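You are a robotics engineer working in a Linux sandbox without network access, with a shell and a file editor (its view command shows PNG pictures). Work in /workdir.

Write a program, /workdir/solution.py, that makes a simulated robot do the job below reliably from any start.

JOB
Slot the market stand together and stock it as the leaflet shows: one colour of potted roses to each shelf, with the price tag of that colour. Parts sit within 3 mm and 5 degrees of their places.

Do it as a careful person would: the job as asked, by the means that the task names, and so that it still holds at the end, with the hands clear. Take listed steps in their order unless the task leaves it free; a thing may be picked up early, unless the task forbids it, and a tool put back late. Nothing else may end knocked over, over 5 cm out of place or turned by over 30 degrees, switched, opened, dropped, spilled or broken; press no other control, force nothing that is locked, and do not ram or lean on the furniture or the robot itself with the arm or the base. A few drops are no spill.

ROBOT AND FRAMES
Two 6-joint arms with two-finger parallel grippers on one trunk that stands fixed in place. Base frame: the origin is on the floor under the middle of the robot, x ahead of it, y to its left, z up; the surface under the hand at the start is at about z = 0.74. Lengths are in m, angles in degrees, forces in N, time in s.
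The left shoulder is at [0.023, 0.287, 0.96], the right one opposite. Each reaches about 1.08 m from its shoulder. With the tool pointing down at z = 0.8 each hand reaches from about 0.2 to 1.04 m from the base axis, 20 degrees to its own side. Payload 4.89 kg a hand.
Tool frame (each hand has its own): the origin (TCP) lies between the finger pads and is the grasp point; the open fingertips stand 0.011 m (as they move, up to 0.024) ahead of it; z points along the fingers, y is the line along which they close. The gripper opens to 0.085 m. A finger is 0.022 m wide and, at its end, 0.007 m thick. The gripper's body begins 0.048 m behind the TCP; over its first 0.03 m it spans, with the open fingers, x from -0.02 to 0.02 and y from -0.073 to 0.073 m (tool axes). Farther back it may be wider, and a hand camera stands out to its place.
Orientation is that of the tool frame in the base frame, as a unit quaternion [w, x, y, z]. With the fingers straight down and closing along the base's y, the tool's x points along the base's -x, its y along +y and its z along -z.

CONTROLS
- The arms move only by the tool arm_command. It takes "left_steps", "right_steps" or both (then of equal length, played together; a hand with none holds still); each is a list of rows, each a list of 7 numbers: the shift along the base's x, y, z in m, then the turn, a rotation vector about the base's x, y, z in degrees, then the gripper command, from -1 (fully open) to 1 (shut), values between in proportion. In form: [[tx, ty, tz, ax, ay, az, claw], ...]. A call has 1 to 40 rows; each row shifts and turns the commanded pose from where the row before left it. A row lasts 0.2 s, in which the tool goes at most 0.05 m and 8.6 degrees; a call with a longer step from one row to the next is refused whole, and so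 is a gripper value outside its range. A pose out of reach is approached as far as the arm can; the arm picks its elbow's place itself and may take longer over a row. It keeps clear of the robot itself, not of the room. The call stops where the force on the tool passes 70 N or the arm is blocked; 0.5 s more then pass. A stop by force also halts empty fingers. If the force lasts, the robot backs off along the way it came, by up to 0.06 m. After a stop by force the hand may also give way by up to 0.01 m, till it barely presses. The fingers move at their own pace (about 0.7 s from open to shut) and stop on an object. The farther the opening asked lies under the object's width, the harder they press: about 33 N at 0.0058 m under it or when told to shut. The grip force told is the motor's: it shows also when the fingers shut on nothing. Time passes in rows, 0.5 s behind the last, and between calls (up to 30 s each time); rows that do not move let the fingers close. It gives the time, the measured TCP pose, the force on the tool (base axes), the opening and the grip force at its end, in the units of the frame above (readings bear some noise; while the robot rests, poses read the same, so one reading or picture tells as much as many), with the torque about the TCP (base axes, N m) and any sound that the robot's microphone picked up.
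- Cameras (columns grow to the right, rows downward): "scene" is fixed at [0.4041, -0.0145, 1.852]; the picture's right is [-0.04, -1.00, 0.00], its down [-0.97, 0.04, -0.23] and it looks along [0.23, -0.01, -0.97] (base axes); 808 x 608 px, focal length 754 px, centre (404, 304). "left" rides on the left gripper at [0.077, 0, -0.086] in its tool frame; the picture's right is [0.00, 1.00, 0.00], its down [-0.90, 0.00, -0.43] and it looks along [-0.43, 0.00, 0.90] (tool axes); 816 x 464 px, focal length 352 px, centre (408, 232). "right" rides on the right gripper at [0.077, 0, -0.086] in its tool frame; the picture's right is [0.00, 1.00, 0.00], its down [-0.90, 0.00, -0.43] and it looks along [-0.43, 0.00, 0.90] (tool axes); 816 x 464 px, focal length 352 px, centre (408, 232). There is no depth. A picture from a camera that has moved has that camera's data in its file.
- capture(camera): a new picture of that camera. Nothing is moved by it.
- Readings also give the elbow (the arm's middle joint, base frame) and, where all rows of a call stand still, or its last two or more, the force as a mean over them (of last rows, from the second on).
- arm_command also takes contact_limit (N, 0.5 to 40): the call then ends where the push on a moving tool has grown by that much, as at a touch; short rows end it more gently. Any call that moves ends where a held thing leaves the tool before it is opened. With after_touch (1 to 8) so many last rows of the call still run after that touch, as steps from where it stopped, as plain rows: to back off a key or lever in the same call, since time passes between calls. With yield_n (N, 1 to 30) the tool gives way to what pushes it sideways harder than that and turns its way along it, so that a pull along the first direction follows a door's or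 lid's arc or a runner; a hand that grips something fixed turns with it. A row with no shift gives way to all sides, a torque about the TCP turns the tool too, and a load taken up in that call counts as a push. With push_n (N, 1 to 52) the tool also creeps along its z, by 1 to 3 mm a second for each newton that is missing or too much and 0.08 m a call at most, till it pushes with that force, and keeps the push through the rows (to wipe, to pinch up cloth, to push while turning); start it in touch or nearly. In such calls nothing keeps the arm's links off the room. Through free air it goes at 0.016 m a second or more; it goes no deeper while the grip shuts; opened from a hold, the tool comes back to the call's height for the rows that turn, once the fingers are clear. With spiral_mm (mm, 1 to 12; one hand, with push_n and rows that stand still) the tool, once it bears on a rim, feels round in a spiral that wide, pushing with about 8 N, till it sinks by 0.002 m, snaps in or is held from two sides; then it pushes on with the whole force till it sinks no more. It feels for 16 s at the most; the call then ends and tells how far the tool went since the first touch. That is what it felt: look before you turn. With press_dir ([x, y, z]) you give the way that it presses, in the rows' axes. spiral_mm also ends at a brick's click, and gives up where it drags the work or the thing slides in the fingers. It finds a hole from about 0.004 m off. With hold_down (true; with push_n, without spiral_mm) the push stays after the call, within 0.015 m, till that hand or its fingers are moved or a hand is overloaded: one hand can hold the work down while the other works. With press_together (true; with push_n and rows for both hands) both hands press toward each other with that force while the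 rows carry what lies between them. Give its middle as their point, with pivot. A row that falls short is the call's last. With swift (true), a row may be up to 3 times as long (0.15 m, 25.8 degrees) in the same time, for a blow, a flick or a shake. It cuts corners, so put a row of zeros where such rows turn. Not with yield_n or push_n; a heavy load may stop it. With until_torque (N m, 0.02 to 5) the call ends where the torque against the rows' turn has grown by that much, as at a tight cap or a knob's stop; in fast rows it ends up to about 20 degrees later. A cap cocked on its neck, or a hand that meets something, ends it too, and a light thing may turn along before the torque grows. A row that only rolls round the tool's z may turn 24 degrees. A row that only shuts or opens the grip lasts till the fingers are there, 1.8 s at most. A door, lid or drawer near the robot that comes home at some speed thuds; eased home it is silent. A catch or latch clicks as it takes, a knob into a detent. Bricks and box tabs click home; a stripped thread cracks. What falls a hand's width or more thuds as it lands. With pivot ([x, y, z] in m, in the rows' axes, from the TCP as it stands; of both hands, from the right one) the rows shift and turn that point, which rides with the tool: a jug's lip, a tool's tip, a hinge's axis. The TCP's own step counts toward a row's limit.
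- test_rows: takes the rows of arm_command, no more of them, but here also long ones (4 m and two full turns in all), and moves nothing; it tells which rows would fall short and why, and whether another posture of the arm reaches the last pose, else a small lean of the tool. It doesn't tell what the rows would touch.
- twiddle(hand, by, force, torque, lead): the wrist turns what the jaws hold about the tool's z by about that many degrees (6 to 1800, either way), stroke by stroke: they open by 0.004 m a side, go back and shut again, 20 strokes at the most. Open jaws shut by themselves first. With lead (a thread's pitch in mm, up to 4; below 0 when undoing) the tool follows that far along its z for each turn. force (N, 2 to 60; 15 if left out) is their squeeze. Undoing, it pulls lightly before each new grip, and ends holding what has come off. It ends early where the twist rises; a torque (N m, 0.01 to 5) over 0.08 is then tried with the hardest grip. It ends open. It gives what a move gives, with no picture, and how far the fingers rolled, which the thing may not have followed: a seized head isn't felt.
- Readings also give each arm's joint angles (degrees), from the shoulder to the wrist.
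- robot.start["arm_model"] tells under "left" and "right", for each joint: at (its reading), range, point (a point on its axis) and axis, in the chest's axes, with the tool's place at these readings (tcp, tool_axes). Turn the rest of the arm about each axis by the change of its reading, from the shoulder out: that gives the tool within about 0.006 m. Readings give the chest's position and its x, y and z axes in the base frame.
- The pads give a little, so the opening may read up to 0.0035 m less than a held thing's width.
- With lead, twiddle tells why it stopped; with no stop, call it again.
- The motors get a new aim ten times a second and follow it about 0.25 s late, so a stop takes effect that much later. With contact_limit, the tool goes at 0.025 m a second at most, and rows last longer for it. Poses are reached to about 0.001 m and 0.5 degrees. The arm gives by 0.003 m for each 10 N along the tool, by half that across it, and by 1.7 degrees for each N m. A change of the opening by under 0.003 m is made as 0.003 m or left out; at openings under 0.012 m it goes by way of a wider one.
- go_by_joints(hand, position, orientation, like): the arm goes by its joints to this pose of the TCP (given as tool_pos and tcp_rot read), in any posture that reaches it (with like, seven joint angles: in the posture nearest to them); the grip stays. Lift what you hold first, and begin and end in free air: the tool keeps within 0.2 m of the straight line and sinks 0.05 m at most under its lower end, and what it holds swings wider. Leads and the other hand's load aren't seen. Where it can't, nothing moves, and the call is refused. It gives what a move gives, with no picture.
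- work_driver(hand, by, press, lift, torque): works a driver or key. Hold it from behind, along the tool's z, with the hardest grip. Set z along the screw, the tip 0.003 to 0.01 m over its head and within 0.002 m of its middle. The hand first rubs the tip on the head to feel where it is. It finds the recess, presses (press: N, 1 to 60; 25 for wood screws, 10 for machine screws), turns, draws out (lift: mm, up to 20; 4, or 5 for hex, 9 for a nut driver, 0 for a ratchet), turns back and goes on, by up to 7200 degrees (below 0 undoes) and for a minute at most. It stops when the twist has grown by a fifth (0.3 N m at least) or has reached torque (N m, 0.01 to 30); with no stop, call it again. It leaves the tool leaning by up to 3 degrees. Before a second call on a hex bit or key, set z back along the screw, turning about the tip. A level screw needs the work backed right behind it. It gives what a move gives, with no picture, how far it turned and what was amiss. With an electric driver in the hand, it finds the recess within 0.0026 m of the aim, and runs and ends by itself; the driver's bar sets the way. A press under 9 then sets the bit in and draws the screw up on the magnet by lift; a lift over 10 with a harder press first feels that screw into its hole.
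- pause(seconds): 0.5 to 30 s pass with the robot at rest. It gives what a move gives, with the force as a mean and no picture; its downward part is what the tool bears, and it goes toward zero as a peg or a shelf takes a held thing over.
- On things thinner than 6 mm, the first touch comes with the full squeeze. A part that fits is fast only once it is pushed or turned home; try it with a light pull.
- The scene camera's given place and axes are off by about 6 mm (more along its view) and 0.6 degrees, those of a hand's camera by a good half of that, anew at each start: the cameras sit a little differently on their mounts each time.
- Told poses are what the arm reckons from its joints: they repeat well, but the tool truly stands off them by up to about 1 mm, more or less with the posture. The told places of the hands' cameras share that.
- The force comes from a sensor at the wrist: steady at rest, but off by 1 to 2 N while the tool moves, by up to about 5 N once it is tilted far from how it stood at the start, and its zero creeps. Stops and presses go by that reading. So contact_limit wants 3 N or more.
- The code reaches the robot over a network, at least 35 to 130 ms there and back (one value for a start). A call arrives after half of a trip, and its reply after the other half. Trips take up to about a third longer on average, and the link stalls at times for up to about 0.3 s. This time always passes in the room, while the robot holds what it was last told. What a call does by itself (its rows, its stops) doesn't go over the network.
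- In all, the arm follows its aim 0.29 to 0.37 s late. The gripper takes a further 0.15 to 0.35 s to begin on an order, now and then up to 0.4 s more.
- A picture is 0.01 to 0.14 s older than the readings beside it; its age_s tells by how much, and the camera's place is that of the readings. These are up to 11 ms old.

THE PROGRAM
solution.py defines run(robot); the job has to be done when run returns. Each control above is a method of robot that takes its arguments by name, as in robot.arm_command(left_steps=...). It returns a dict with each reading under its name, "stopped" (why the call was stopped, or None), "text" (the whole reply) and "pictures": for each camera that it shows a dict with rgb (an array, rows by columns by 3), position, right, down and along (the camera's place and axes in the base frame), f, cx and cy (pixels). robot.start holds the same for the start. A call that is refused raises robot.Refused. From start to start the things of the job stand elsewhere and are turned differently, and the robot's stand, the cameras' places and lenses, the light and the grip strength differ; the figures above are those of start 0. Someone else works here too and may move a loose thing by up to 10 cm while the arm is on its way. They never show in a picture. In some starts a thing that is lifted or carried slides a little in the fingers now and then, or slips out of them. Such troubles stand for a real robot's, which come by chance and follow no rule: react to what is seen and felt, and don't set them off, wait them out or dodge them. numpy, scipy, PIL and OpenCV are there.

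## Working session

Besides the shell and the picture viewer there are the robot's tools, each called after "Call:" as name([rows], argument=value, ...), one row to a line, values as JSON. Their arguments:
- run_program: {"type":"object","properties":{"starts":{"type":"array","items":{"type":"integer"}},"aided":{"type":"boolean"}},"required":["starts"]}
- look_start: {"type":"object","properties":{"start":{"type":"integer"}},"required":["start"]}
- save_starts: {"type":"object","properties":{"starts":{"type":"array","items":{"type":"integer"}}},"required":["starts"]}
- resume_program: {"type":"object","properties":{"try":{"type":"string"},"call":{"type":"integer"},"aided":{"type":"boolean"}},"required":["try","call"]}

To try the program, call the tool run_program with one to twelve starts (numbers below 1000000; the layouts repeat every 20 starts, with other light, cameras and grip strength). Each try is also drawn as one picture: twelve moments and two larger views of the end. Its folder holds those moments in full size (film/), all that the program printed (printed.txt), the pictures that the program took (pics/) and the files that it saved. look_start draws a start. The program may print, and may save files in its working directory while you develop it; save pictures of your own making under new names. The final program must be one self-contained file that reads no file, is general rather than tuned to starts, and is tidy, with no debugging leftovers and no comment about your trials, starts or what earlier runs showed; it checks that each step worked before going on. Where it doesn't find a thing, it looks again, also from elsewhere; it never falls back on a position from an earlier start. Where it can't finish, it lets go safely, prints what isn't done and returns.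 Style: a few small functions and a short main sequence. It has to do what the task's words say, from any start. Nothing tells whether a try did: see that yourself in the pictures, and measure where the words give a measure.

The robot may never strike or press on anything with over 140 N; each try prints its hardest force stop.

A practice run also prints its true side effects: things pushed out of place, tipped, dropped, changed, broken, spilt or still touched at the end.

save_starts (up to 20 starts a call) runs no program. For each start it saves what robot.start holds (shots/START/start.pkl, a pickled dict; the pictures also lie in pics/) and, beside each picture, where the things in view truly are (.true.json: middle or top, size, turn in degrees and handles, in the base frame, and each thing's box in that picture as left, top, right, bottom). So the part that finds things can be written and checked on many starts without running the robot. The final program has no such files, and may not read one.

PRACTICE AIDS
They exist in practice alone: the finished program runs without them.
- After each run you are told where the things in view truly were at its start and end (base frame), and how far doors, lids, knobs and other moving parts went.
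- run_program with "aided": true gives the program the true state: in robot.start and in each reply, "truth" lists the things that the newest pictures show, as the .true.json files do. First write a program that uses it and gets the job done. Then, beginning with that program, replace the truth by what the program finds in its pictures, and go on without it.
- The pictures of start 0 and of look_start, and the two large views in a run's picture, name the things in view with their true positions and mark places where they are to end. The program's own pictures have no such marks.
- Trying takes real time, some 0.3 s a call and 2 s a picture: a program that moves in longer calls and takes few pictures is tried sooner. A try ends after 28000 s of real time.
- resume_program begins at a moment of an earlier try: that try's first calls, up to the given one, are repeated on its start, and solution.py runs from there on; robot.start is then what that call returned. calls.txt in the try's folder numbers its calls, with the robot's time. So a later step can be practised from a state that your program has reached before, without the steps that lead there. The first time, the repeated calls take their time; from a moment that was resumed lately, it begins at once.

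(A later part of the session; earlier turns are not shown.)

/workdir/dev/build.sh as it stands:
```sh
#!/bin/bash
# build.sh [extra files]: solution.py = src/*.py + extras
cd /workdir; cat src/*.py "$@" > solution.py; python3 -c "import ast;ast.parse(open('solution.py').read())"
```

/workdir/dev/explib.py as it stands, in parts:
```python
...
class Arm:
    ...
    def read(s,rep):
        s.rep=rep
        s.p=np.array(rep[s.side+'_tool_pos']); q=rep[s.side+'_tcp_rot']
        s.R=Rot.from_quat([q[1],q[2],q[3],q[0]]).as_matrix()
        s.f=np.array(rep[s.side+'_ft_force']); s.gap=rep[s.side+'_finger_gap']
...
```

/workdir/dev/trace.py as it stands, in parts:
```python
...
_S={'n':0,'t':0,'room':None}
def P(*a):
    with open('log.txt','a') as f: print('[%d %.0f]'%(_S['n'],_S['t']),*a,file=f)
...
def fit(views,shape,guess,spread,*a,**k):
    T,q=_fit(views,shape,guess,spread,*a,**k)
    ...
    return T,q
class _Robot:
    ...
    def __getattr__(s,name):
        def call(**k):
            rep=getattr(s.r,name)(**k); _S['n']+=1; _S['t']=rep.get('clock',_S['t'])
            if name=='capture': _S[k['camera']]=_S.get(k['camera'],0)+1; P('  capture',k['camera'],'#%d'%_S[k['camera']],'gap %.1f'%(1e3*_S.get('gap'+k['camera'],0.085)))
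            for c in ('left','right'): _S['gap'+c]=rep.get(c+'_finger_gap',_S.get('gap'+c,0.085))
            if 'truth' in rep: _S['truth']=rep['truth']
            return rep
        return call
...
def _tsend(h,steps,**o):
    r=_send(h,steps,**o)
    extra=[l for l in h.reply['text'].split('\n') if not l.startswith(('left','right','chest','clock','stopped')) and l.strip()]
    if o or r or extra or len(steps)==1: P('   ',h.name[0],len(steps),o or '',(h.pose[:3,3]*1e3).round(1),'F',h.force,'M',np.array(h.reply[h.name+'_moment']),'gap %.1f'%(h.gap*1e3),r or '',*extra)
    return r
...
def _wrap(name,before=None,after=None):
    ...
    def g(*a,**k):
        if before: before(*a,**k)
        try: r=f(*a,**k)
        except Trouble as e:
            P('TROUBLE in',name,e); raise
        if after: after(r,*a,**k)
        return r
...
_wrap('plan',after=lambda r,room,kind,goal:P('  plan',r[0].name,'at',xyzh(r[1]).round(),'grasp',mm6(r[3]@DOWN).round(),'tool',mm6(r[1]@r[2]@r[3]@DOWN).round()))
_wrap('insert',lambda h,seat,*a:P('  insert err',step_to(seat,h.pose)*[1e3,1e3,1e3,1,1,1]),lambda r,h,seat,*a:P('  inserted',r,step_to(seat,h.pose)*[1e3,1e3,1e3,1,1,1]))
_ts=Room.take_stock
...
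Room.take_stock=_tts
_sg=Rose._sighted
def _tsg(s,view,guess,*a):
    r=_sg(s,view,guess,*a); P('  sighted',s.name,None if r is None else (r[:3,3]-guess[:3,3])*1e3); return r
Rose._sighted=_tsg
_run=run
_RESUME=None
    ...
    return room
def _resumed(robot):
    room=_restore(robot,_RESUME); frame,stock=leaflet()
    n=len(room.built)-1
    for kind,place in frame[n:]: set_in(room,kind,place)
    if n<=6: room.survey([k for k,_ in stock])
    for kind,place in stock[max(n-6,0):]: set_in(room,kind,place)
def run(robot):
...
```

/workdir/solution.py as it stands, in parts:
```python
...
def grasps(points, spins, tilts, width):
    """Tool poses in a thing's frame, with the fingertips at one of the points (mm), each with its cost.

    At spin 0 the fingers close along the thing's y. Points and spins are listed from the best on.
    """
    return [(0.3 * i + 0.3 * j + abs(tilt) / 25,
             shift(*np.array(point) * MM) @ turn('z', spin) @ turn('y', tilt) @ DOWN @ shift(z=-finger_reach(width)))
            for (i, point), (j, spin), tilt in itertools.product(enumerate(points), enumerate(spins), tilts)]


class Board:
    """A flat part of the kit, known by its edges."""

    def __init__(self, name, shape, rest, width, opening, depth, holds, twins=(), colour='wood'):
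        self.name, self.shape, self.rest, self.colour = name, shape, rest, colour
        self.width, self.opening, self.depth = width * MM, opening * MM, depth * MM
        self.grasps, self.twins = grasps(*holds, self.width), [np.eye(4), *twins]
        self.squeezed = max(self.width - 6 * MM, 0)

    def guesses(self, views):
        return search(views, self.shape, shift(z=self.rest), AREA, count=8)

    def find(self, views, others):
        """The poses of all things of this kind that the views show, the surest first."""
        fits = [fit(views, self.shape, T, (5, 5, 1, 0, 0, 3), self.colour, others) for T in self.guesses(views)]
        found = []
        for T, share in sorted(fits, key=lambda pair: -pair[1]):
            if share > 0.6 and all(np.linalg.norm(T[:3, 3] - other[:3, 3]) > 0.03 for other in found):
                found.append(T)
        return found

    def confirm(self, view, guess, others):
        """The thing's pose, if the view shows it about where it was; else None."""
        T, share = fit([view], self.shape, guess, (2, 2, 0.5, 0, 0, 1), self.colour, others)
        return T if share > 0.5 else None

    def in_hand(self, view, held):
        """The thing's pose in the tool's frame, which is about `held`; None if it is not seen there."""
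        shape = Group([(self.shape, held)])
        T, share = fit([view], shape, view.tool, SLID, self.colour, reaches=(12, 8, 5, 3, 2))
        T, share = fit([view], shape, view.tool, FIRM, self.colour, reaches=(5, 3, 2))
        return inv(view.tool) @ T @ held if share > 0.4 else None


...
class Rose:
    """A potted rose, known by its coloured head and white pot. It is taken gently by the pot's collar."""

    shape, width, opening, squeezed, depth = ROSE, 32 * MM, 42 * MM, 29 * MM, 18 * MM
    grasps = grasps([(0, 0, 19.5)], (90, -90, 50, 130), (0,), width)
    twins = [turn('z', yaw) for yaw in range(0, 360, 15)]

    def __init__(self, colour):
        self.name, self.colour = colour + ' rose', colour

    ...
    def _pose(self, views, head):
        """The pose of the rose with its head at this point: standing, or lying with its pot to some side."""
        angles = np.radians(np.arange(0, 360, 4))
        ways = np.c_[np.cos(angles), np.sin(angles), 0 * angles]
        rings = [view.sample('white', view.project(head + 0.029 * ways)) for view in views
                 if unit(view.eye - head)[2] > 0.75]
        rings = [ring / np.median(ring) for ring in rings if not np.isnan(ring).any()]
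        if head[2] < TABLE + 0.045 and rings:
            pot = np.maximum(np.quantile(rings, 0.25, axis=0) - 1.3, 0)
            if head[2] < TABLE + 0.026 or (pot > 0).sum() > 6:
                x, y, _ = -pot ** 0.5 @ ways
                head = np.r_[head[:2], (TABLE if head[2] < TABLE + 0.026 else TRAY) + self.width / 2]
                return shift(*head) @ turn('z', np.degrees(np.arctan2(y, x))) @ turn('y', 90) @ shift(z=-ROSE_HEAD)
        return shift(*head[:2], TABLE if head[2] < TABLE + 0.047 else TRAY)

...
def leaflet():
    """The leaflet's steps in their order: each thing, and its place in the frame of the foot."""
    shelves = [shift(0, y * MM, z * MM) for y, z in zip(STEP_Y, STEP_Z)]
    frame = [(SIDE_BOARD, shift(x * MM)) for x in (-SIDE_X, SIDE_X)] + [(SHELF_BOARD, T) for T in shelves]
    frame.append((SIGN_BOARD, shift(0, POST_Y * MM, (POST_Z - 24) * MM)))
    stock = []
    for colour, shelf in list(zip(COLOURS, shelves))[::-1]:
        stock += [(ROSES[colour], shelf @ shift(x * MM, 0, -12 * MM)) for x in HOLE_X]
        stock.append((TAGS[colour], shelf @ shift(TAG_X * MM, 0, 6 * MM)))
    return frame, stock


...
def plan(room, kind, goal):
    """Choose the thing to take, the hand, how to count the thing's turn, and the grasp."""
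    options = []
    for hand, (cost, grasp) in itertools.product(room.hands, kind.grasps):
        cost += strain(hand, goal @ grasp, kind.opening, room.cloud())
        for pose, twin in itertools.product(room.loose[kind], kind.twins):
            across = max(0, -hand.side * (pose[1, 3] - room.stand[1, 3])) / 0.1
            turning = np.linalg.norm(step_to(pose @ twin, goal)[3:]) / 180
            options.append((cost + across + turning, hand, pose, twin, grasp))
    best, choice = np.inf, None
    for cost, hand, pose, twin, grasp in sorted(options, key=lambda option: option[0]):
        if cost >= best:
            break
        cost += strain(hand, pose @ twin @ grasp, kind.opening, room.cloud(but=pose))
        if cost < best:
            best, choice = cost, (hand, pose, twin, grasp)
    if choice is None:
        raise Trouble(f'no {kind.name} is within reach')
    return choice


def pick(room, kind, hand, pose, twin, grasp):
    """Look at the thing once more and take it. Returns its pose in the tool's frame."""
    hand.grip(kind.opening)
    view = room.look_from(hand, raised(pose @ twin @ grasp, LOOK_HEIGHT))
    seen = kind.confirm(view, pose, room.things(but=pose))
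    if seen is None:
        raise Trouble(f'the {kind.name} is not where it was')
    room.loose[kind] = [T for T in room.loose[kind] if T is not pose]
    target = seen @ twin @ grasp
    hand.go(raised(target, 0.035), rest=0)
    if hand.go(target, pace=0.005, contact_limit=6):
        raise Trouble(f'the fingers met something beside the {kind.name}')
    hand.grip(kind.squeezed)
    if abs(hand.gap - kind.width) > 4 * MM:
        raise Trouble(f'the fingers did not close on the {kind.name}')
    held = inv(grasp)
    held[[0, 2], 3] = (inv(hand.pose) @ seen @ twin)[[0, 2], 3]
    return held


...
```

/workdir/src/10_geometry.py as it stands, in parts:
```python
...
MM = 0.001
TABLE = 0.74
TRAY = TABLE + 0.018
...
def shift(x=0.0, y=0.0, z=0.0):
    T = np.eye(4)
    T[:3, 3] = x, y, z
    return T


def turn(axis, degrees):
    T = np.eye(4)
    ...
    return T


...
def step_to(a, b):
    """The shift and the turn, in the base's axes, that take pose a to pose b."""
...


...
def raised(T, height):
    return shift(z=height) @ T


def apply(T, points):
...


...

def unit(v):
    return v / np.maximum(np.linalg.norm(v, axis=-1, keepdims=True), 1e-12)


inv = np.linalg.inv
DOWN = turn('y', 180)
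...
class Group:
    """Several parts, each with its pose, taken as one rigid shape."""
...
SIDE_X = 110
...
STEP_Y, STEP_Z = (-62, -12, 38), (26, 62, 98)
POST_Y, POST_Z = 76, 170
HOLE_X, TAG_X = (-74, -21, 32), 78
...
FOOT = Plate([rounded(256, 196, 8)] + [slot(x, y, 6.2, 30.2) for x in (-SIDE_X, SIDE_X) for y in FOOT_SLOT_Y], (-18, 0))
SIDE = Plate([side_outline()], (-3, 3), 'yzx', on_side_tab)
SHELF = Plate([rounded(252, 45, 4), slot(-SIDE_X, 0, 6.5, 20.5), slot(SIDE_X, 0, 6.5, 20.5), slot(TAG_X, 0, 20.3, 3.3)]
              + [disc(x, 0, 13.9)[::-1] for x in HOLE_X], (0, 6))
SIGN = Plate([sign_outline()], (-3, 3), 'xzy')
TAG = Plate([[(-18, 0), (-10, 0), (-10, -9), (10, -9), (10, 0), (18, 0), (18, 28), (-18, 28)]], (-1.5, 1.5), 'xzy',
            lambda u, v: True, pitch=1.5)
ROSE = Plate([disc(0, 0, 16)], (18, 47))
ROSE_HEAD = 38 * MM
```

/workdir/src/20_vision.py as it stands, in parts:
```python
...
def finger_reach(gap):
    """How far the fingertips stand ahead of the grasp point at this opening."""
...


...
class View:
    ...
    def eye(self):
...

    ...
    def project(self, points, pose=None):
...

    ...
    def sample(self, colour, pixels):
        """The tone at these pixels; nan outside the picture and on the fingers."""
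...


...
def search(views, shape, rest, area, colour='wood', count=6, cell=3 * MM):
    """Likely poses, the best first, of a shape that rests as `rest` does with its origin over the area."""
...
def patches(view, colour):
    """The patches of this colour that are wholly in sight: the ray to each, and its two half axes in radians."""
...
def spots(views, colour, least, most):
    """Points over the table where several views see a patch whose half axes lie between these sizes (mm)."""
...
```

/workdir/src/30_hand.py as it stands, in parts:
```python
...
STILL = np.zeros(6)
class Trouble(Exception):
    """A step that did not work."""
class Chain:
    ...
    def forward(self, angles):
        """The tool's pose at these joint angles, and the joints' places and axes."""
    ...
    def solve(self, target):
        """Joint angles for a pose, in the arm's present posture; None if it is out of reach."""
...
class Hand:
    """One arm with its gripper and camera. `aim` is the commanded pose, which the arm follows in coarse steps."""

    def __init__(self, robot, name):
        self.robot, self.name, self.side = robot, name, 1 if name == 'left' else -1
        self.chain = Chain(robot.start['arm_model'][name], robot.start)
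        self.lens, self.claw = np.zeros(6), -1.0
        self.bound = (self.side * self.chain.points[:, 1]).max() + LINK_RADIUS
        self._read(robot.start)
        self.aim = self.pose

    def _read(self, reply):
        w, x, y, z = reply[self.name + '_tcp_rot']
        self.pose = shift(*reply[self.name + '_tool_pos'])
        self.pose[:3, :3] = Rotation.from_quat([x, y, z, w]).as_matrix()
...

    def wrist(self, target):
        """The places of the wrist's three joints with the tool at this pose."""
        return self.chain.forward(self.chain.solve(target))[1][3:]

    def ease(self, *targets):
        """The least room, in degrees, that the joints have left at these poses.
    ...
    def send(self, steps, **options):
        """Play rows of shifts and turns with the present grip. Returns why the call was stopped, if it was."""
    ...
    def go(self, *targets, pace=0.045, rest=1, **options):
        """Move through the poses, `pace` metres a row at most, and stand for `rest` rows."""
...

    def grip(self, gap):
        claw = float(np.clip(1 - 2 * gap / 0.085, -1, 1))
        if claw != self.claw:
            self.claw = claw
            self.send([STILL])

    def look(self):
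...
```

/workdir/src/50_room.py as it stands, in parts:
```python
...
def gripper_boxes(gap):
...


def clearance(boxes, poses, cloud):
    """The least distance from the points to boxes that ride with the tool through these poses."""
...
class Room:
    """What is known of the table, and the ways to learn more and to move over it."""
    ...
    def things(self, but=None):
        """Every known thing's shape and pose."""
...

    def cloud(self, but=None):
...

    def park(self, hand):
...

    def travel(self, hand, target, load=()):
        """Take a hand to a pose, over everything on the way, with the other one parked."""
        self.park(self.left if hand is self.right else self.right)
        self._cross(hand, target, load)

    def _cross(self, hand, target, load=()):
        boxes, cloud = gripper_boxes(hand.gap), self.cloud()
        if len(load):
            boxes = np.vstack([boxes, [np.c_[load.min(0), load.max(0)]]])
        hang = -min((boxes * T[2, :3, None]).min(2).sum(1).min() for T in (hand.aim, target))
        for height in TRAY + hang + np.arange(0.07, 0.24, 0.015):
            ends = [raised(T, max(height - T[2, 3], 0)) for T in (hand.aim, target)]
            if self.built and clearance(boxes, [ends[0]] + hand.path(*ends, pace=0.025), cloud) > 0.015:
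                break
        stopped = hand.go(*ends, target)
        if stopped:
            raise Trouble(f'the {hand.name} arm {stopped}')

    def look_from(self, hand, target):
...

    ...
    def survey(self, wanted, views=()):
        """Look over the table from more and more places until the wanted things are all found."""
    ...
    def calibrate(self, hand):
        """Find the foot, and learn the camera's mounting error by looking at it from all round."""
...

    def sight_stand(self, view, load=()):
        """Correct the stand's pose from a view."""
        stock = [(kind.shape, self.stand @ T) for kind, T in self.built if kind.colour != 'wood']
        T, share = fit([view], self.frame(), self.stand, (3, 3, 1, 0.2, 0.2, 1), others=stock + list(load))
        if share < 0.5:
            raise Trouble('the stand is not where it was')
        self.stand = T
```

```bash
cd /workdir && python3 - <<'E'
import re
p='src/10_geometry.py'; s=open(p).read()
s=s.replace('''def unit(v):''','''def apart(shape, a, b):
    """How far the farthest point of a shape moves from pose a to pose b."""
    return np.linalg.norm(apply(a, shape.points) - apply(b, shape.points), axis=1).max()


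def unit(v):''')
open(p,'w').write(s)

p='src/30_hand.py'; s=open(p).read()
s=s.replace('''        self.lens, self.claw = np.zeros(6), -1.0
''','''        self.lens, self.claw = np.zeros(6), -1.0
        self.load = self.held = self.origin = None
''')
s=s.replace('''    """One arm with its gripper and camera. `aim` is the commanded pose, which the arm follows in coarse steps."""
''','''    """One arm with its gripper and camera.

    `aim` is the commanded pose, which the arm follows in coarse steps. `load` is the kind of thing in the fingers,
    `held` its pose in the tool's frame and `origin` the pose that it was taken from.
    """
''')
s=s.replace('''    def wrist(self, target):
        """The places of the wrist's three joints with the tool at this pose."""
        return self.chain.forward(self.chain.solve(target))[1][3:]

''','')
s=s.replace('''    def grip(self, gap):
        claw = float(np.clip(1 - 2 * gap / 0.085, -1, 1))
        if claw != self.claw:
            self.claw = claw
            self.send([STILL])
''','''    def grip(self, gap, wait=True):
        """Set the opening, now or with the next move."""
        claw = float(np.clip(1 - 2 * gap / 0.085, -1, 1))
        changed, self.claw = claw != self.claw, claw
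        if changed and wait:
            self.send([STILL])

    def release(self):
        """Let go and draw the fingers up."""
        self.grip(self.load.opening)
        self.load = None
        self.go(raised(self.aim, 0.03), pace=0.015, rest=0)
''')
open(p,'w').write(s)
E
cat > src/40_kinds.py <<'E'


# ---------------------------------------------------------------- the kinds of things, and how each is seen

AREA = (0.40, 1.05), (-0.80, 0.70)
FIRM, SLID = (0.4, 0.5, 0.2, 0.3, 0.1, 0.7), (4, 0.5, 4, 0.5, 4, 0.7)


def grasps(points, spins, tilts, width):
    """Tool poses in a thing's frame, with the fingertips at one of the points (mm), each with its cost.

    At spin 0 the fingers close along the thing's y. Points and spins are listed from the best on.
    """
    return [(0.3 * i + 0.3 * j + abs(tilt) / 25,
             shift(*np.array(point) * MM) @ turn('z', spin) @ turn('y', tilt) @ DOWN @ shift(z=-finger_reach(width)))
            for (i, point), (j, spin), tilt in itertools.product(enumerate(points), enumerate(spins), tilts)]


class Board:
    """A flat part of the kit, known by its edges.

    It is `width` thick between the fingers, goes `depth` into its seat, and drops in by itself from `slack` over it.
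    """

    colour, twins, squeeze = 'wood', [np.eye(4)], 6 * MM

    def __init__(self, name, shape, rest, width=0, opening=0, depth=0, slack=0, holds=((), (), ())):
        self.name, self.shape, self.rest = name, shape, rest
        self.width, self.opening, self.depth, self.slack = np.array([width, opening, depth, slack]) * MM
        self.grasps = grasps(*holds, self.width)

    def guesses(self, views):
        return search(views, self.shape, shift(z=self.rest), AREA, self.colour, count=8)

    def find(self, views, others):
        """The poses of all things of this kind that the views show, the surest first."""
        fits = [fit(views, self.shape, T, (5, 5, 1, 0, 0, 3), self.colour, others) for T in self.guesses(views)]
        found = []
        for T, share in sorted(fits, key=lambda pair: -pair[1]):
            if share > 0.55 and all(np.linalg.norm(T[:3, 3] - other[:3, 3]) > 0.03 for other in found):
                found.append(T)
        return found

    def confirm(self, view, guess, others):
        """The thing's pose, if the view shows it about where it was; else None."""
        T, share = fit([view], self.shape, guess, (2, 2, 0.3, 0, 0, 1), self.colour, others)
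        return T if share > 0.5 else None

    def near(self, view, guess, others):
        """The thing's pose, if the view shows it near the guess, leaning or not; else None."""
        T, share = fit([view], self.shape, guess, (1, 1, 2, 1, 1, 1), self.colour, others)
        return T if share > 0.45 else None

    def in_hand(self, view, held):
        """The thing's pose in the tool's frame, which is about `held`; None if it is not seen there."""
        shape = Group([(self.shape, held)])
        T, share = fit([view], shape, view.tool, FIRM, self.colour, reaches=(5, 3, 2))
        slid, slid_share = fit([view], shape, view.tool, SLID, self.colour, reaches=(16, 12, 8, 5, 3, 2))
        if slid_share > share + 0.12:
            T, share = slid, slid_share
        return inv(view.tool) @ T @ held if share > 0.4 else None


class Sign(Board):
    """The sign. It reads the same from both sides, and only its short ends tell its place along its length."""

    twins = [np.eye(4), turn('z', 180)]

    def guesses(self, views):
        return [T @ shift(x * MM) for T in super().guesses(views)[:5] for x in (0, -14, 14)]


class Tag(Board):
    """A price tag, with its price toward the robot. It is taken by its ends, as the sign leaves no room behind it."""

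    squeeze = 3 * MM

    def __init__(self, colour):
        super().__init__(colour + ' tag', TAG, TRAY, 36, 42, 10, 3, ([(0, 0, 22.5)], (90, -90), (0, -15, 15)))
        self.colour = colour

    def guesses(self, views):
        return [T if T[0, 1] > 0 else T @ turn('z', 180) for T in super().guesses(views)[:4]]


class Rose:
    """A potted rose, known by its coloured head and white pot. It is taken gently by the pot's collar."""

    shape, width, opening, squeeze, depth, slack = ROSE, 32 * MM, 42 * MM, 3 * MM, 18 * MM, 6 * MM
    grasps = grasps([(0, 0, 19.5)], (90, -90, 50, 130), (0,), width)
    twins = [turn('z', yaw) for yaw in range(0, 360, 15)]

    def __init__(self, colour):
        self.name, self.colour = colour + ' rose', colour

    def find(self, views, others):
        return [self._pose(views, head) for head in spots(views, self.colour, (11.5, 10), (18.5, 17.5))]

    def _pose(self, views, head):
        """The pose of the rose with its head at this point: standing, or lying with its pot to some side."""
        angles = np.radians(np.arange(0, 360, 4))
        ways = np.c_[np.cos(angles), np.sin(angles), 0 * angles]
        rings = [view.sample('white', view.project(head + 0.029 * ways)) for view in views
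                 if unit(view.eye - head)[2] > 0.75]
        rings = [ring / np.median(ring) for ring in rings if not np.isnan(ring).any()]
        if head[2] < TABLE + 0.045 and rings:
            pot = np.maximum(np.quantile(rings, 0.25, axis=0) - 1.3, 0)
            if head[2] < TABLE + 0.026 or (pot > 0).sum() > 6:
                x, y, _ = -pot ** 0.5 @ ways
                head = np.r_[head[:2], (TABLE if head[2] < TABLE + 0.026 else TRAY) + self.width / 2]
                return shift(*head) @ turn('z', np.degrees(np.arctan2(y, x))) @ turn('y', 90) @ shift(z=-ROSE_HEAD)
        return shift(*head[:2], TABLE if head[2] < TABLE + 0.047 else TRAY)

    def confirm(self, view, guess, others):
        """The guess, shifted level to where the view shows a head; None if none is near."""
        head = apply(guess, (0, 0, ROSE_HEAD))
        shifts = [view.eye + ray * (head - view.eye)[2] / ray[2] - head for ray, size in patches(view, self.colour)
                  if 9 * MM < size[1] * np.linalg.norm(head - view.eye) < 18 * MM]
        best = min(shifts, key=np.linalg.norm, default=None)
        return None if best is None or np.linalg.norm(best) > 5 * MM else shift(*best) @ guess

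    near = confirm

    def in_hand(self, view, held):
        return held


FOOT_BOARD = Board('foot', FOOT, TRAY)
SIDE_BOARD = Board('side', SIDE, TRAY, 6, 20, 12, 2.5, ([(0, 29, 80)], (90,), (0, -15, 15, -30)))
SHELF_BOARD = Board('shelf', SHELF, TRAY + 0.012, 45, 58, 8, 1.8,
                    ([(0, 0, -3), (40, 0, -3), (-40, 0, -3)], (0, 180), (0, -15, 15, -30, 30)))
SIGN_BOARD = Sign('sign', SIGN, TRAY, 6, 20, 24, 2.5,
                  ([(0, 0, 28), (45, 0, 28), (-45, 0, 28)], (0, 180), (0, -15, 15, -30, 30)))
COLOURS = 'yellow', 'red', 'purple'
ROSES = {colour: Rose(colour) for colour in COLOURS}
TAGS = {colour: Tag(colour) for colour in COLOURS}


def leaflet():
    """The leaflet's steps in their order: each thing, and its place in the frame of the foot."""
    shelves = [shift(0, y * MM, z * MM) for y, z in zip(STEP_Y, STEP_Z)]
    frame = [(SIDE_BOARD, shift(x * MM)) for x in (-SIDE_X, SIDE_X)] + [(SHELF_BOARD, T) for T in shelves]
    frame.append((SIGN_BOARD, shift(0, POST_Y * MM, (POST_Z - 24) * MM)))
    stock = []
    for colour, shelf in list(zip(COLOURS, shelves))[::-1]:
        stock += [(ROSES[colour], shelf @ shift(x * MM, 0, -12 * MM)) for x in HOLE_X]
        stock.append((TAGS[colour], shelf @ shift(TAG_X * MM, 0, 6 * MM)))
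    return frame, stock
E
python3 - <<'E'
p='/workdir/src/50_room.py'; s=open(p).read()
s=s.replace('''    def travel(self, hand, target, load=()):''','''    def travel(self, hand, target):''').replace('self._cross(hand, target, load)','self._cross(hand, target)')
s=s.replace('''    def _cross(self, hand, target, load=()):''','''    def _cross(self, hand, target):''')
s=s.replace('''        if len(load):
            boxes = np.vstack([boxes, [np.c_[load.min(0), load.max(0)]]])''','''        if hand.load:
            load = apply(hand.held, hand.load.shape.points)
            boxes = np.vstack([boxes, [np.c_[load.min(0), load.max(0)]]])''')
s=s.replace('''    def sight_stand(self, view, load=()):
        """Correct the stand's pose from a view."""
        stock = [(kind.shape, self.stand @ T) for kind, T in self.built if kind.colour != 'wood']
        T, share = fit([view], self.frame(), self.stand, (3, 3, 1, 0.2, 0.2, 1), others=stock + list(load))''','''    def sight_stand(self, view, *others):
        """Correct the stand's pose from a view."""
        stock = [(kind.shape, self.stand @ T) for kind, T in self.built if kind.colour != 'wood']
        T, share = fit([view], self.frame(), self.stand, (3, 3, 1, 0.2, 0.2, 1), others=[*stock, *others])''')
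open(p,'w').write(s)
E
cat > src/60_steps.py <<'E'


# ---------------------------------------------------------------- picking and placing

PICK_LOOK, PUT_LOOK = 0.06, 0.08
RINGS = [(radius * MM * np.cos(angle), radius * MM * np.sin(angle)) for radius, count in ((1.2, 6), (2.3, 10), (3.4, 14))
         for angle in np.linspace(0, 2 * np.pi, count + 1)]


def lookout(seat, depth):
    """The pose over a seat from which the camera sees past the held thing."""
    return shift(*0.05 * seat[:2, 0], depth + PUT_LOOK) @ seat


def strain(hand, pose, above, gap, cloud):
    """How awkward it is to come down to a pose with this opening; infinite if it can't be done."""
    ease = hand.ease(pose, above)
    if ease < 4:
        return np.inf
    room = clearance(gripper_boxes(gap), [raised(pose, h) for h in np.arange(0, 0.1, 0.015)], cloud)
    return max(25 - ease, 0) / 10 + max(0.006 - room, 0) / 0.002 + (10 if room <= 0 else 0)


def plan(room, kind, goal):
    """Choose the thing to take, the hand, how to count the thing's turn, and the grasp."""
    options = []
    for hand, (cost, grasp) in itertools.product(room.hands, kind.grasps):
        cost += strain(hand, goal @ grasp, lookout(goal @ grasp, kind.depth), kind.opening, room.cloud())
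        for pose, twin in itertools.product(room.loose[kind], kind.twins):
            if pose[2, 2] > 0.9:
                across = max(0, -hand.side * (pose[1, 3] - room.stand[1, 3])) / 0.1
                turning = np.linalg.norm(step_to(pose @ twin, goal)[3:]) / 180
                options.append((cost + across + turning, hand, pose, twin, grasp))
    best, choice = np.inf, None
    for cost, hand, pose, twin, grasp in sorted(options, key=lambda option: option[0]):
        if cost >= best:
            break
        target = pose @ twin @ grasp
        cost += strain(hand, target, raised(target, 0.1), kind.opening, room.cloud(but=pose))
        if cost < best:
            best, choice = cost, (hand, pose, twin, grasp)
    if choice is None:
        raise Trouble('none is within reach')
    return choice


def pick(room, kind, hand, pose, twin, grasp):
    """Look at the thing once more and take it."""
    hand.grip(kind.opening, wait=False)
    view = room.look_from(hand, raised(pose @ twin @ grasp, PICK_LOOK))
    seen = kind.confirm(view, pose, room.things(but=pose))
    if seen is None:
        raise Trouble('it is not where it was')
    room.loose[kind] = [T for T in room.loose[kind] if T is not pose]
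    target = seen @ twin @ grasp
    if hand.go(raised(target, PICK_LOOK - 0.01), target, pace=0.005, contact_limit=6):
        raise Trouble('the fingers met something')
    hand.grip(max(kind.width - kind.squeeze, 0))
    if abs(hand.gap - kind.width) > 2.5 * MM:
        raise Trouble('the fingers did not close on it')
    hand.load, hand.origin, hand.held = kind, seen @ twin, inv(grasp)
    hand.held[[0, 2], 3] = (inv(hand.pose) @ hand.origin)[[0, 2], 3]
    return hand


def line_up(room, hand, place):
    """Look at the held thing and the stand in one picture. Returns the tool's pose with the thing in its place."""
    kind = hand.load
    view = room.look_from(hand, lookout(room.stand @ place @ inv(hand.held), kind.depth))
    held = kind.in_hand(view, hand.held)
    if held is None:
        raise Trouble('it has shifted in the fingers')
    hand.held = held
    room.sight_stand(view, (kind.shape, view.tool @ held))
    return room.stand @ place @ inv(held)


def insert(hand, seat, slack):
    """Lower the held thing to its seat. Where it catches, feel round for the way in under a light push."""
    for _ in range(6):
        hand.go(raised(seat, -1.5 * MM), pace=0.0025, contact_limit=4)
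        height = hand.pose[2, 3] - seat[2, 3]
        if height < slack:
            return
        for x, y in RINGS:
            hand.go(shift(x, y, height - 2.4 * MM) @ seat, rest=0)
            if hand.pose[2, 3] - seat[2, 3] < height - 1.5 * MM:
                seat = shift(x, y) @ seat
                break
        else:
            break
    raise Trouble('it does not go in')


def put(room, hand, place):
    kind, seat = hand.load, line_up(room, hand, place)
    hand.go(raised(seat, kind.depth + PUT_LOOK - 0.005), rest=0)
    if hand.go(raised(seat, kind.depth + 0.004), pace=0.005, rest=0, contact_limit=5):
        raise Trouble('it met something on the way down')
    insert(hand, seat, kind.slack)
    hand.release()


def check(room, kind, hand, place):
    """Look at the thing just set in, and count it as built if it sits in its place."""
    goal = room.stand @ place
    if kind.colour == 'wood':
        target = shift(*room.stand[:2, 3], goal[2, 3] + 0.15 + 0.08 * (kind is SIDE_BOARD)) @ turn('y', 10) @ DOWN
    else:
        target = raised(hand.aim, 0.04)
    view = room.look_from(hand, target)
    room.sight_stand(view, (kind.shape, goal))
    seen = kind.near(view, room.stand @ place, room.things())
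    if seen is None or apart(kind.shape, seen, room.stand @ place) > 4 * MM:
        raise Trouble('it does not sit in its place')
    room.built.append((kind, place))


def set_in(room, kind, place):
    hand = pick(room, kind, *plan(room, kind, room.stand @ place))
    put(room, hand, place)
    check(room, kind, hand, place)


def run(robot):
    room = Room(robot)
    frame, stock = leaflet()
    views = room.calibrate(room.left)
    room.built.append((FOOT_BOARD, np.eye(4)))
    views += room.calibrate(room.right)
    room.survey([kind for kind, _ in frame], views)
    for kind, place in frame:
        set_in(room, kind, place)
    room.survey([kind for kind, _ in stock])
    for kind, place in stock:
        set_in(room, kind, place)
    for hand in room.hands:
        room.park(hand)
E
python3 - <<'E'
p='/workdir/dev/trace.py'; s=open(p).read()
s=s.replace('''_sg=Rose._sighted
def _tsg(s,view,guess,*a):
    r=_sg(s,view,guess,*a); P('  sighted',s.name,None if r is None else (r[:3,3]-guess[:3,3])*1e3); return r
Rose._sighted=_tsg
''','''_sg=Rose.confirm
def _tsg(s,view,guess,*a):
    r=_sg(s,view,guess,*a); P('  sighted',s.name,None if r is None else (r[:3,3]-guess[:3,3])*1e3); return r
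Rose.confirm=Rose.near=_tsg
''')
s=s.replace('''            if 'truth' in rep: _S['truth']=rep['truth']
''','''            if name=='capture':
                _S.setdefault('caps',[]).append(dict(n=_S['n'],cam=k['camera'],k=_S[k['camera']],gap=_S['gap'+k['camera']],truth=rep.get('truth')))
                pickle.dump(_S['caps'],open('caps.pkl','wb'))
''')
s=s.replace('''    if o or r or extra or len(steps)==1: P('   ',h.name[0],len(steps),o or '',(h.pose[:3,3]*1e3).round(1),'F',h.force,'M',np.array(h.reply[h.name+'_moment']),'gap %.1f'%(h.gap*1e3),r or '',*extra)''',
'''    if o or r or extra or len(steps)==1: P('   ',h.name[0],len(steps),o or '',(h.pose[:3,3]*1e3).round(1) if _S.get('seat') is None else 'e %s'%(step_to(_S['seat'],h.pose)*[1e3,1e3,1e3,1,1,1]).round(1),'F',h.force,'M',np.array(h.reply[h.name+'_moment']),'gap %.1f'%(h.gap*1e3),(r or '')[:110].replace('the force on the tool changed by as much as was asked; the commanded pose now l','TOUCH'),*extra)''')
s=s.replace('''_wrap('insert',lambda h,seat,*a:P('  insert err',step_to(seat,h.pose)*[1e3,1e3,1e3,1,1,1]),lambda r,h,seat,*a:P('  inserted',r,step_to(seat,h.pose)*[1e3,1e3,1e3,1,1,1]))''',
'''_wrap('insert',lambda h,seat,*a:(_S.update(seat=seat),P('  insert err',step_to(seat,h.pose)*[1e3,1e3,1e3,1,1,1])),lambda r,h,seat,*a:(_S.update(seat=None),P('  inserted',step_to(seat,h.pose)*[1e3,1e3,1e3,1,1,1])))''')
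s=s.replace('''            P('TROUBLE in',name,e); raise''','''            _S['seat']=None; P('TROUBLE in',name,e); raise''')
s=s.replace("for kind,place in frame[n:]: set_in(room,kind,place)","for kind,place in frame[n:]: _lenient(room,kind,place)").replace("for kind,place in stock[max(n-6,0):]: set_in(room,kind,place)","for kind,place in stock[max(n-6,0):]: _lenient(room,kind,place)")
s=s.replace("def _resumed(robot):",'''def _lenient(room,kind,place):
    try: set_in(room,kind,place)
    except Trouble as e:
        if 'sit in its' not in str(e): raise
        room.built.append((kind,place))
def _resumed(robot):''')
open(p,'w').write(s)
E
echo "_RESUME='/workdir/runs/010_start0/state_90.pkl'" > dev/x6.py; dev/build.sh dev/trace.py dev/x6.py
```

```text
(no output)
```

Call:
resume_program(try="010_start0", call=90, aided=true)

```text
start 0: the program ran to its end; ended at 299 s after 88 calls; force stops 0; side effects: ds sign is still touched; picture: runs/012_start0/film.png
truly, at the start (base frame, m): stand foot middle [0.692, -0.016, 0.749], turned -77.0 degrees; stepped side middle [0.682, -0.396, 0.837], turned -90.0 degrees; stepped side middle [0.681, -0.441, 0.837], turned -90.0 degrees; stand shelf middle [0.658, 0.406, 0.773], turned 5.0 degrees; potted rose middle [0.637, -0.282, 0.782], turned -90.0 degrees; potted rose middle [0.569, -0.22, 0.782], turned -90.0 degrees; potted rose middle [0.695, -0.359, 0.782], turned -25.0 degrees; price tag middle [0.786, -0.288, 0.767], turned -90.0 degrees; stand shelf middle [0.664, 0.334, 0.773], turned 5.0 degrees; potted rose middle [0.569, -0.344, 0.782], turned -90.0 degrees; potted rose middle [0.823, -0.432, 0.782], turned -74.0 degrees; potted rose middle [0.705, -0.283, 0.782], turned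 -90.0 degrees; price tag middle [0.786, -0.35, 0.767], turned -90.0 degrees; stand shelf middle [0.67, 0.261, 0.773], turned 5.0 degrees; potted rose middle [0.637, -0.22, 0.782], turned -90.0 degrees; potted rose middle [0.54, -0.273, 0.782], turned 35.0 degrees
truly, at the end (base frame, m): stand foot middle [0.69, -0.016, 0.749], turned -77.0 degrees; stepped side middle [0.717, -0.124, 0.838], turned -77.0 degrees; stepped side middle [0.666, 0.09, 0.838], turned -77.0 degrees; stand shelf middle [0.679, -0.02, 0.824], turned -77.0 degrees; potted rose middle [0.637, -0.282, 0.782], turned -90.0 degrees; potted rose middle [0.569, -0.22, 0.782], turned -90.0 degrees; potted rose middle [0.749, -0.318, 0.782], turned -6.0 degrees; price tag middle [0.786, -0.288, 0.767], turned -90.0 degrees; stand shelf middle [0.63, -0.031, 0.788], turned -76.0 degrees; potted rose middle [0.569, -0.344, 0.782], turned -90.0 degrees; potted rose middle [0.823, -0.432, 0.782], turned -74.0 degrees; potted rose middle [0.705, -0.283, 0.782], turned -90.0 degrees; price tag middle [0.786, -0.35, 0.767], turned -90.0 degrees; stand shelf middle [0.728, -0.008, 0.859], turned -77.0 degrees; potted rose middle [0.637, -0.22, 0.782], turned -90.0 degrees; potted rose middle [0.54, -0.273, 0.782], turned 35.0 degrees
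EXC   File "solution.py", line 1096, in g
    try: r=f(*a,**k)
           ~^^^^^^^^
  File "solution.py", line 1009, in insert
    raise Trouble('it does not go in')
<run_path>.Trouble: it does not go in
```

```bash
cd /workdir; cut -c1-200 runs/012_start0/log.txt | sed "s/stopped in row [0-9]* (left hand)://; s/{'contact_limit': \([0-9]\)}/CL\1/" | head -150
```

```text
[0 0] ===== shelf [  0. -62.  26.]
[0 0]   plan left at [663. 334. 771.   4.] grasp [-0.  0. 19.  0. -0.  0.] tool [663. 334. 789.   0.  -0.   4.]
[3 173]   capture left #1 gap 58.5
[3 173]   fit SHELF 1 q=0.84 d [ 0.21 -0.23 -1.3   0.    0.    0.07] at [663.1 333.9 769.3   4.5] 
[4 176]     l 14 CL6 [663.6 333.6 788.7] F [0.5 0.8 0.2] M [-0.09  0.08  0.02] gap 58.5 
[5 178]     l 1  [663.5 333.7 788.7] F [0.2 0.7 0.2] M [-0.08  0.01  0.02] gap 44.8 
[7 182]   capture left #2 gap 44.8
[7 182]   fit held SHELF 1 q=0.79 d [-0.65  0.07 -0.53  0.04 -0.16 -0.  ] at [618.1  16.8 892.1 103.3] 
[7 182]   fit held SHELF 1 q=0.80 d [-0.57  0.1  -0.62  0.1  -0.33 -0.  ] at [618.2  16.9 892.2 103.3] 
[7 182]   fit stand 1 q=0.81 d [ 0.02 -0.54 -1.95  0.13  0.11 -0.23] at [689.9 -16.1 757.1 -76.7] 
[9 187]     l 15 CL5 [628.9 -30.  814.1] F [ 0.2  0.4 -0.8] M [-0.03  0.04  0.  ] gap 44.8 
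[9 187]   insert err [-0.42  0.03 12.25  0.15  0.26  0.05]
[10 189]     l 7 CL4 e [-0.  -0.3  7.4 -0.2  0.1 -0.2] F [ 0.1  0.8 -0.7] M [-0.1  -0.03 -0.05] gap 44.8  TOUCHi
[11 190]     l 1  e [ 0.8 -0.2  5.2  0.4  0.   0.3] F [ 0.   0.3 -0.3] M [-0.03 -0.01  0.  ] gap 44.8 
[12 191]     l 4 CL4 e [ 0.9 -0.1  0.8  0.3  0.   0.4] F [-0.3  0.6  0.6] M [-0.11 -0.05 -0.01] gap 44.8  TOUCHi
[12 191]   inserted [ 0.88 -0.07  0.75  0.26  0.03  0.38]
[13 193]     l 1  [630.2 -30.1 802.6] F [-0.2  0.   0.4] M [ 0.01 -0.01 -0.01] gap 58.1 
[16 197]   capture left #3 gap 58.1
[16 197]   fit stand 1 q=0.91 d [-0.07  0.21 -0.21 -0.09 -0.02  0.13] at [690.1 -16.  756.9 -76.6] 
[16 197]   fit SHELF 1 q=0.80 d [-0.15 -0.09  0.04  0.01 -0.    0.15] at [629.7 -30.2 782.9 -76.4] 
[16 197] ===== shelf [  0. -12.  62.]
[16 197]   plan left at [657. 407. 769.   5.] grasp [-0.  0. 19.  0. -0.  0.] tool [657. 407. 788.   0.  -0.   5.]
[18 201]   capture left #4 gap 58.1
[18 201]   fit SHELF 1 q=0.83 d [-0.21 -0.07 -0.21  0.    0.    0.  ] at [657.1 406.7 769.3   4.5] 
[19 204]     l 14 CL6 [657.2 406.4 787.5] F [-0.4  0.8  0.2] M [-0.1  -0.04  0.02] gap 58.1 
[20 206]     l 1  [657.2 406.4 787.6] F [-0.1  0.5  0.3] M [-0.05 -0.01  0.02] gap 44.8 
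[22 210]   capture left #5 gap 44.8
[22 210]   fit held SHELF 1 q=0.85 d [-0.71  0.06 -0.22  0.04 -0.05  0.16] at [666.3  29.2 924.8 103.4] 
[22 210]   fit held SHELF 1 q=0.85 d [-0.7   0.08 -0.24  0.08 -0.08  0.16] at [666.3  29.2 924.8 103.4] 
[22 210]   fit stand 1 q=0.85 d [-0.21 -0.37  0.05  0.1   0.02 -0.12] at [689.7 -15.8 757.  -76.7] 
[24 215]     l 15 CL5 [678.  -18.4 849.9] F [ 0.1  0.6 -0.1] M [-0.08  0.03  0.01] gap 44.8 
[24 215]   insert err [ 0.37 -0.26 12.86 -0.03 -0.07  0.2 ]
[25 216]     l 7 CL4 e [ 0.6  0.1  7.4 -0.   0.1  0.2] F [-0.2  0.8 -0.6] M [-0.1  -0.07  0.  ] gap 44.8  TOUCHi
[26 217]     l 1  e [ 0.6  0.2  5.3 -0.  -0.1  0. ] F [ 0.4  1.  -0.9] M [-0.1   0.   -0.04] gap 44.8 
[27 219]     l 4 CL4 e [ 0.8  0.   0.8 -0.3 -0.   0.1] F [-0.1 -0.1  0.7] M [-0.03  0.05  0.02] gap 44.8  TOUCHi
[27 219]   inserted [ 0.77  0.04  0.76 -0.28 -0.01  0.11]
[28 220]     l 1  [678.4 -18.1 837.8] F [-0.2  0.2  0. ] M [-0.02  0.01  0.  ] gap 58.1 
[31 224]   capture left #6 gap 58.1
[31 224]   fit stand 1 q=0.82 d [-0.14 -0.02  0.2  -0.04  0.01  0.16] at [689.7 -15.7 757.2 -76.6] 
[31 224]   fit SHELF 1 q=0.81 d [-0.44 -0.17  0.03 -0.03 -0.01 -0.01] at [677.6 -18.2 819.2 -76.6] 
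[31 224] ===== shelf [ 0. 38. 98.]
[31 224]   plan left at [669. 262. 771.   5.] grasp [-0.  0. 19.  0. -0.  0.] tool [669. 262. 789.   0.  -0.   5.]
[33 227]   capture left #7 gap 58.1
[33 227]   fit SHELF 1 q=0.85 d [-0.35 -0.39 -1.22  0.    0.   -0.05] at [668.4 261.2 769.5   4.5] 
[34 231]     l 14 CL6 [668.1 261.  788.3] F [ 0.2  0.1 -0.6] M [0.   0.04 0.  ] gap 58.1 
[35 233]     l 1  [668.2 261.  788.4] F [-0.3  1.   2.5] M [-0.09 -0.15  0.01] gap 44.8 
[37 237]   capture left #8 gap 44.8
[37 237]   fit held SHELF 1 q=0.84 d [-0.95  0.06 -0.09 -0.02  0.06 -0.09] at [713.8  41.1 961.5 103.5] 
[37 237]   fit held SHELF 1 q=0.83 d [-1.01  0.06 -0.12 -0.04  0.19 -0.09] at [713.8  41.1 961.5 103.5] 
[37 237]   fit stand 1 q=0.81 d [ 0.3  -0.07 -0.49 -0.11 -0.04  0.  ] at [689.7 -16.  756.7 -76.6] 
[39 242]     l 15 CL5 [725.8  -5.6 885.5] F [-0.3  0.8 -0.7] M [-0.09 -0.03 -0.01] gap 44.8 
[39 242]   insert err [-0.49  0.51 12.05  0.14 -0.08  0.04]
[40 244]     l 7 CL4 e [-0.3  0.4  4.8  0.5 -0.   0.3] F [0.1 0.4 1.4] M [0.08 0.04 0.1 ] gap 44.8  TOUCHi
[41 244]     l 1  e [ 0.8 -0.6  2.9 -0.7 -0.  -0.1] F [0.8 0.7 0.1] M [-0.1   0.01  0.11] gap 44.8 
[42 246]     l 3 CL4 e [ 1.2 -0.7  0.5 -0.9 -0.1 -0.3] F [ 0.   0.6 -0.1] M [-0.07 -0.01  0.04] gap 44.8  TOUCHi
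[42 246]   inserted [ 1.21 -0.69  0.55 -0.91 -0.12 -0.28]
[43 247]     l 1  [727.5  -6.8 874. ] F [-0.1  0.3 -0.2] M [-0.01 -0.02  0.04] gap 58.1 
[46 251]   capture left #9 gap 58.1
[46 251]   fit stand 1 q=0.79 d [-0.22  0.4   0.49  0.11 -0.03 -0.06] at [690.  -15.7 757.2 -76.6] 
[46 251]   fit SHELF 1 q=0.91 d [-0.03  0.08  0.12 -0.02  0.07 -0.23] at [726.8  -6.9 855.4 -76.8] 
[46 251] ===== sign [  0.  76. 146.]
[46 251]   plan left at [ 674.  194.  759. -175.] grasp [-0.  0. 52.  0. -0.  0.] tool [674. 194. 811.   0.  -0.   5.]
[48 254]   capture left #10 gap 20.0
[48 254]   fit SIGN 1 q=0.78 d [-2.9   0.75  0.1   0.    0.    0.01] at [ 677.1  193.5  758.7 -175.5] 
[49 257]     l 14 CL6 [677.  194.1 811.4] F [-0.2  0.6  0. ] M [-0.07  0.02  0.  ] gap 20.0 
[50 259]     l 1  [676.9 193.8 811.4] F [-0.5  0.3  0.1] M [-0.09 -0.06 -0.03] gap 5.9 
[52 262]   capture left #11 gap 5.9
[52 262]   fit held SIGN 1 q=0.95 d [-0.01  0.09  0.03 -0.   -0.01  0.03] at [ 751.3   51.  1059.3  103.2] 
[52 262]   fit held SIGN 1 q=0.81 d [ -2.04  -0.64 -12.71   0.04   9.37  -0.19] at [ 751.    48.9 1072.   103.4] 
[52 262]   fit stand 1 q=0.78 d [ 0.1  -0.28 -0.13 -0.14 -0.04 -0.03] at [689.8 -15.9 757.  -76.6] 
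[54 267]     l 15 CL5 [763.6   2.5 983.8] F [-0.5  0.6 -0.8] M [-0.08 -0.05  0.  ] gap 5.9 
[54 267]   insert err [-0.    0.41 28.1  -0.1  -0.03 -0.15]
[55 270]     l 13 CL4 e [ 0.3  0.2 11.8  0.1 -0.  -0.2] F [-0.1  0.5  0.4] M [-0.01 -0.05  0.02] gap 5.9  TOUCHi
[56 271]     l 1  e [ 0.3  0.2 11.8  0.2 -0.1 -0.2] F [0.  0.5 4.1] M [ 0.01 -0.03  0.03] gap 5.9 
[57 272]     l 1  e [ 0.4  0.8 11.9  0.1 -0.  -0.2] F [-0.7  0.1  5.5] M [0.06 0.03 0.02] gap 5.9 
[58 272]     l 1  e [-0.   1.1 11.9  0.1 -0.3 -0.1] F [1.7 1.  5. ] M [-0.01 -0.04  0.03] gap 5.9 
[59 273]     l 1  e [-0.1  0.4 11.9  0.  -0.3  0. ] F [2.4 0.9 4.6] M [ 0.01 -0.08  0.04] gap 5.9 
[60 274]     l 1  e [ 0.1 -1.  11.8 -0.1 -0.4  0. ] F [3.4 1.8 6.9] M [-0.08 -0.08 -0.02] gap 5.9 
[61 275]     l 1  e [ 0.3 -0.8 11.8  0.  -0.3  0. ] F [2.7 1.3 6.8] M [-0.06 -0.05  0.  ] gap 5.9 
[62 276]     l 1  e [ 0.6 -0.2 11.6 -0.1 -0.   0. ] F [-0.4  0.5  9.2] M [-0.06  0.05  0.03] gap 5.9 
[63 277]     l 1  e [ 1.4 -0.8 11.8 -0.   0.1  0. ] F [-1.7  0.4  9.6] M [-0.1   0.08  0.01] gap 5.9 
[64 278]     l 1  e [ 0.8  0.7 11.8 -0.   0.1  0. ] F [-1.4  0.3  9.7] M [-0.12  0.1   0.01] gap 5.9 
[65 279]     l 1  e [ 0.5  1.3 11.6 -0.1 -0.   0. ] F [ 0.6  0.1 10. ] M [-0.03  0.07  0.02] gap 5.9 
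[66 280]     l 1  e [ 0.1  2.  11.9  0.  -0.3  0. ] F [1.1 0.7 9.8] M [-0.05 -0.1   0.02] gap 5.9 
[67 280]     l 1  e [-0.3  1.6 11.8 -0.  -0.5  0. ] F [3.8 1.3 9.6] M [-0.05 -0.13 -0.01] gap 5.9 
[68 281]     l 1  e [-0.7  0.4 11.8 -0.1 -0.6  0. ] F [ 4.   1.  11.2] M [-0.09 -0.26 -0.02] gap 5.9 
[69 282]     l 1  e [-0.2 -0.6 11.7 -0.2 -0.4  0. ] F [ 5.1  2.3 10.9] M [-0.11 -0.16 -0.04] gap 5.9 
[70 283]     l 1  e [-0.1 -1.8 11.7 -0.2 -0.4  0. ] F [ 4.8  3.1 11.5] M [-0.22 -0.22 -0.03] gap 5.9 
[71 284]     l 1  e [ 0.4 -1.8 11.7 -0.2  0.   0. ] F [ 2.1  2.  13.6] M [-0.19 -0.09 -0.03] gap 5.9 
[72 285]     l 1  e [ 1.  -2.5 11.6 -0.4  0.2  0. ] F [-0.9  0.9 14.5] M [-0.16 -0.08 -0.01] gap 5.9 
[73 286]     l 1  e [ 1.1 -0.9 11.6 -0.3  0.3  0. ] F [-1.8  0.2 14.9] M [-0.11  0.02 -0.01] gap 5.9 
[74 287]     l 1  e [ 2.  -0.7 11.5 -0.3  0.3  0. ] F [-1.9 -0.1 15.8] M [-0.1  0.1  0. ] gap 5.9 
[75 288]     l 1  e [ 2.2  0.4 11.6 -0.3  0.3  0. ] F [-2.3 -0.4 16.3] M [-0.06  0.05  0.02] gap 5.9 
[76 288]     l 1  e [ 1.6  2.4 11.6 -0.3  0.3  0. ] F [-2.3  0.2 17. ] M [-0.13  0.05  0.01] gap 5.9 
[77 289]     l 1  e [ 0.5  3.1 11.5 -0.3 -0.   0. ] F [-0.9 -0.7 17.4] M [-0.1   0.09  0.03] gap 5.9 
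[78 290]     l 1  e [-0.1  3.6 11.8 -0.1 -0.3  0. ] F [ 1.6  0.3 16.9] M [-0.17  0.05  0.01] gap 5.9 
[79 291]     l 1  e [-0.5  3.4 11.8 -0.1 -0.4  0. ] F [ 3.5  0.8 17.3] M [-0.11 -0.05  0.  ] gap 5.9 
[80 292]     l 1  e [-0.8  2.2 11.6 -0.  -0.7  0. ] F [ 5.8  1.3 18.4] M [-0.06 -0.15 -0.02] gap 5.9 
[81 293]     l 1  e [-1.1  0.8 11.8 -0.  -0.8  0. ] F [ 7.2  2.2 19.2] M [-0.13 -0.32 -0.02] gap 5.9 
[82 294]     l 1  e [-1.5 -0.1 11.7 -0.1 -0.6  0.1] F [ 7.8  2.8 18.3] M [-0.06 -0.34 -0.03] gap 5.9 
[83 295]     l 1  e [-0.7 -2.3 11.5  0.2 -0.4  0.1] F [ 8.   3.2 19.2] M [-0.15 -0.29 -0.05] gap 5.9 
[84 296]     l 1  e [-0.1 -2.8 11.6  0.2 -0.2  0.1] F [ 5.   2.3 20.3] M [-0.01 -0.14 -0.03] gap 5.9 
[85 296]     l 1  e [ 0.5 -4.1 11.5  0.1  0.1  0.1] F [ 2.7  1.3 19.7] M [-0.01 -0.04 -0.02] gap 5.9 
[86 297]     l 1  e [ 0.7 -3.7 11.3  0.1  0.2  0. ] F [ 0.4  0.3 21. ] M [-0.02 -0.02  0.  ] gap 5.9 
[87 298]     l 1  e [ 1.  -2.5 11.3  0.1  0.4  0. ] F [-1.2  0.4 20.7] M [-0.09  0.1   0.  ] gap 5.9 
[88 299]     l 1  e [ 1.9 -1.5 11.1  0.1  0.4  0. ] F [-2.6 -0.1 22.9] M [-0.06  0.06 -0.02] gap 5.9 
[88 299] TROUBLE in insert it does not go in
[88 299] TROUBLE in set_in it does not go in
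[88 299] Traceback (most recent call last):
  File "solution.py", line 1142, in run
    try: (_resumed if _RESUME else _run)(_Robot(robot))
         ~~~~~~~~~~~~~~~~~~~~~~~~~~~~~~~^^^^^^^^^^^^^^^
  File "solution.py", line 1138, in _resumed
    for kind,place in frame[n:]: _lenient(room,kind,place)
                                 ~~~~~~~~^^^^^^^^^^^^^^^^^
  File "solution.py", line 1131, in _lenient
    try: set_in(room,kind,place)
         ~~~~~~^^^^^^^^^^^^^^^^^
  File "solution.py", line 1096, in g
    try: r=f(*a,**k)
           ~^^^^^^^^
  File "solution.py", line 1038, in set_in
    put(room, hand, place)
    ~~~^^^^^^^^^^^^^^^^^^^
  File "solution.py", line 1017, in put
    insert(hand, seat, kind.slack)
    ~~~~~~^^^^^^^^^^^^^^^^^^^^^^^^
  File "solution.py", line 1096, in g
    try: r=f(*a,**k)
           ~^^^^^^^^
  File "solution.py", line 1009, in insert
    raise Trouble('it does not go in')
<run_path>.Trouble: it does not go in
```

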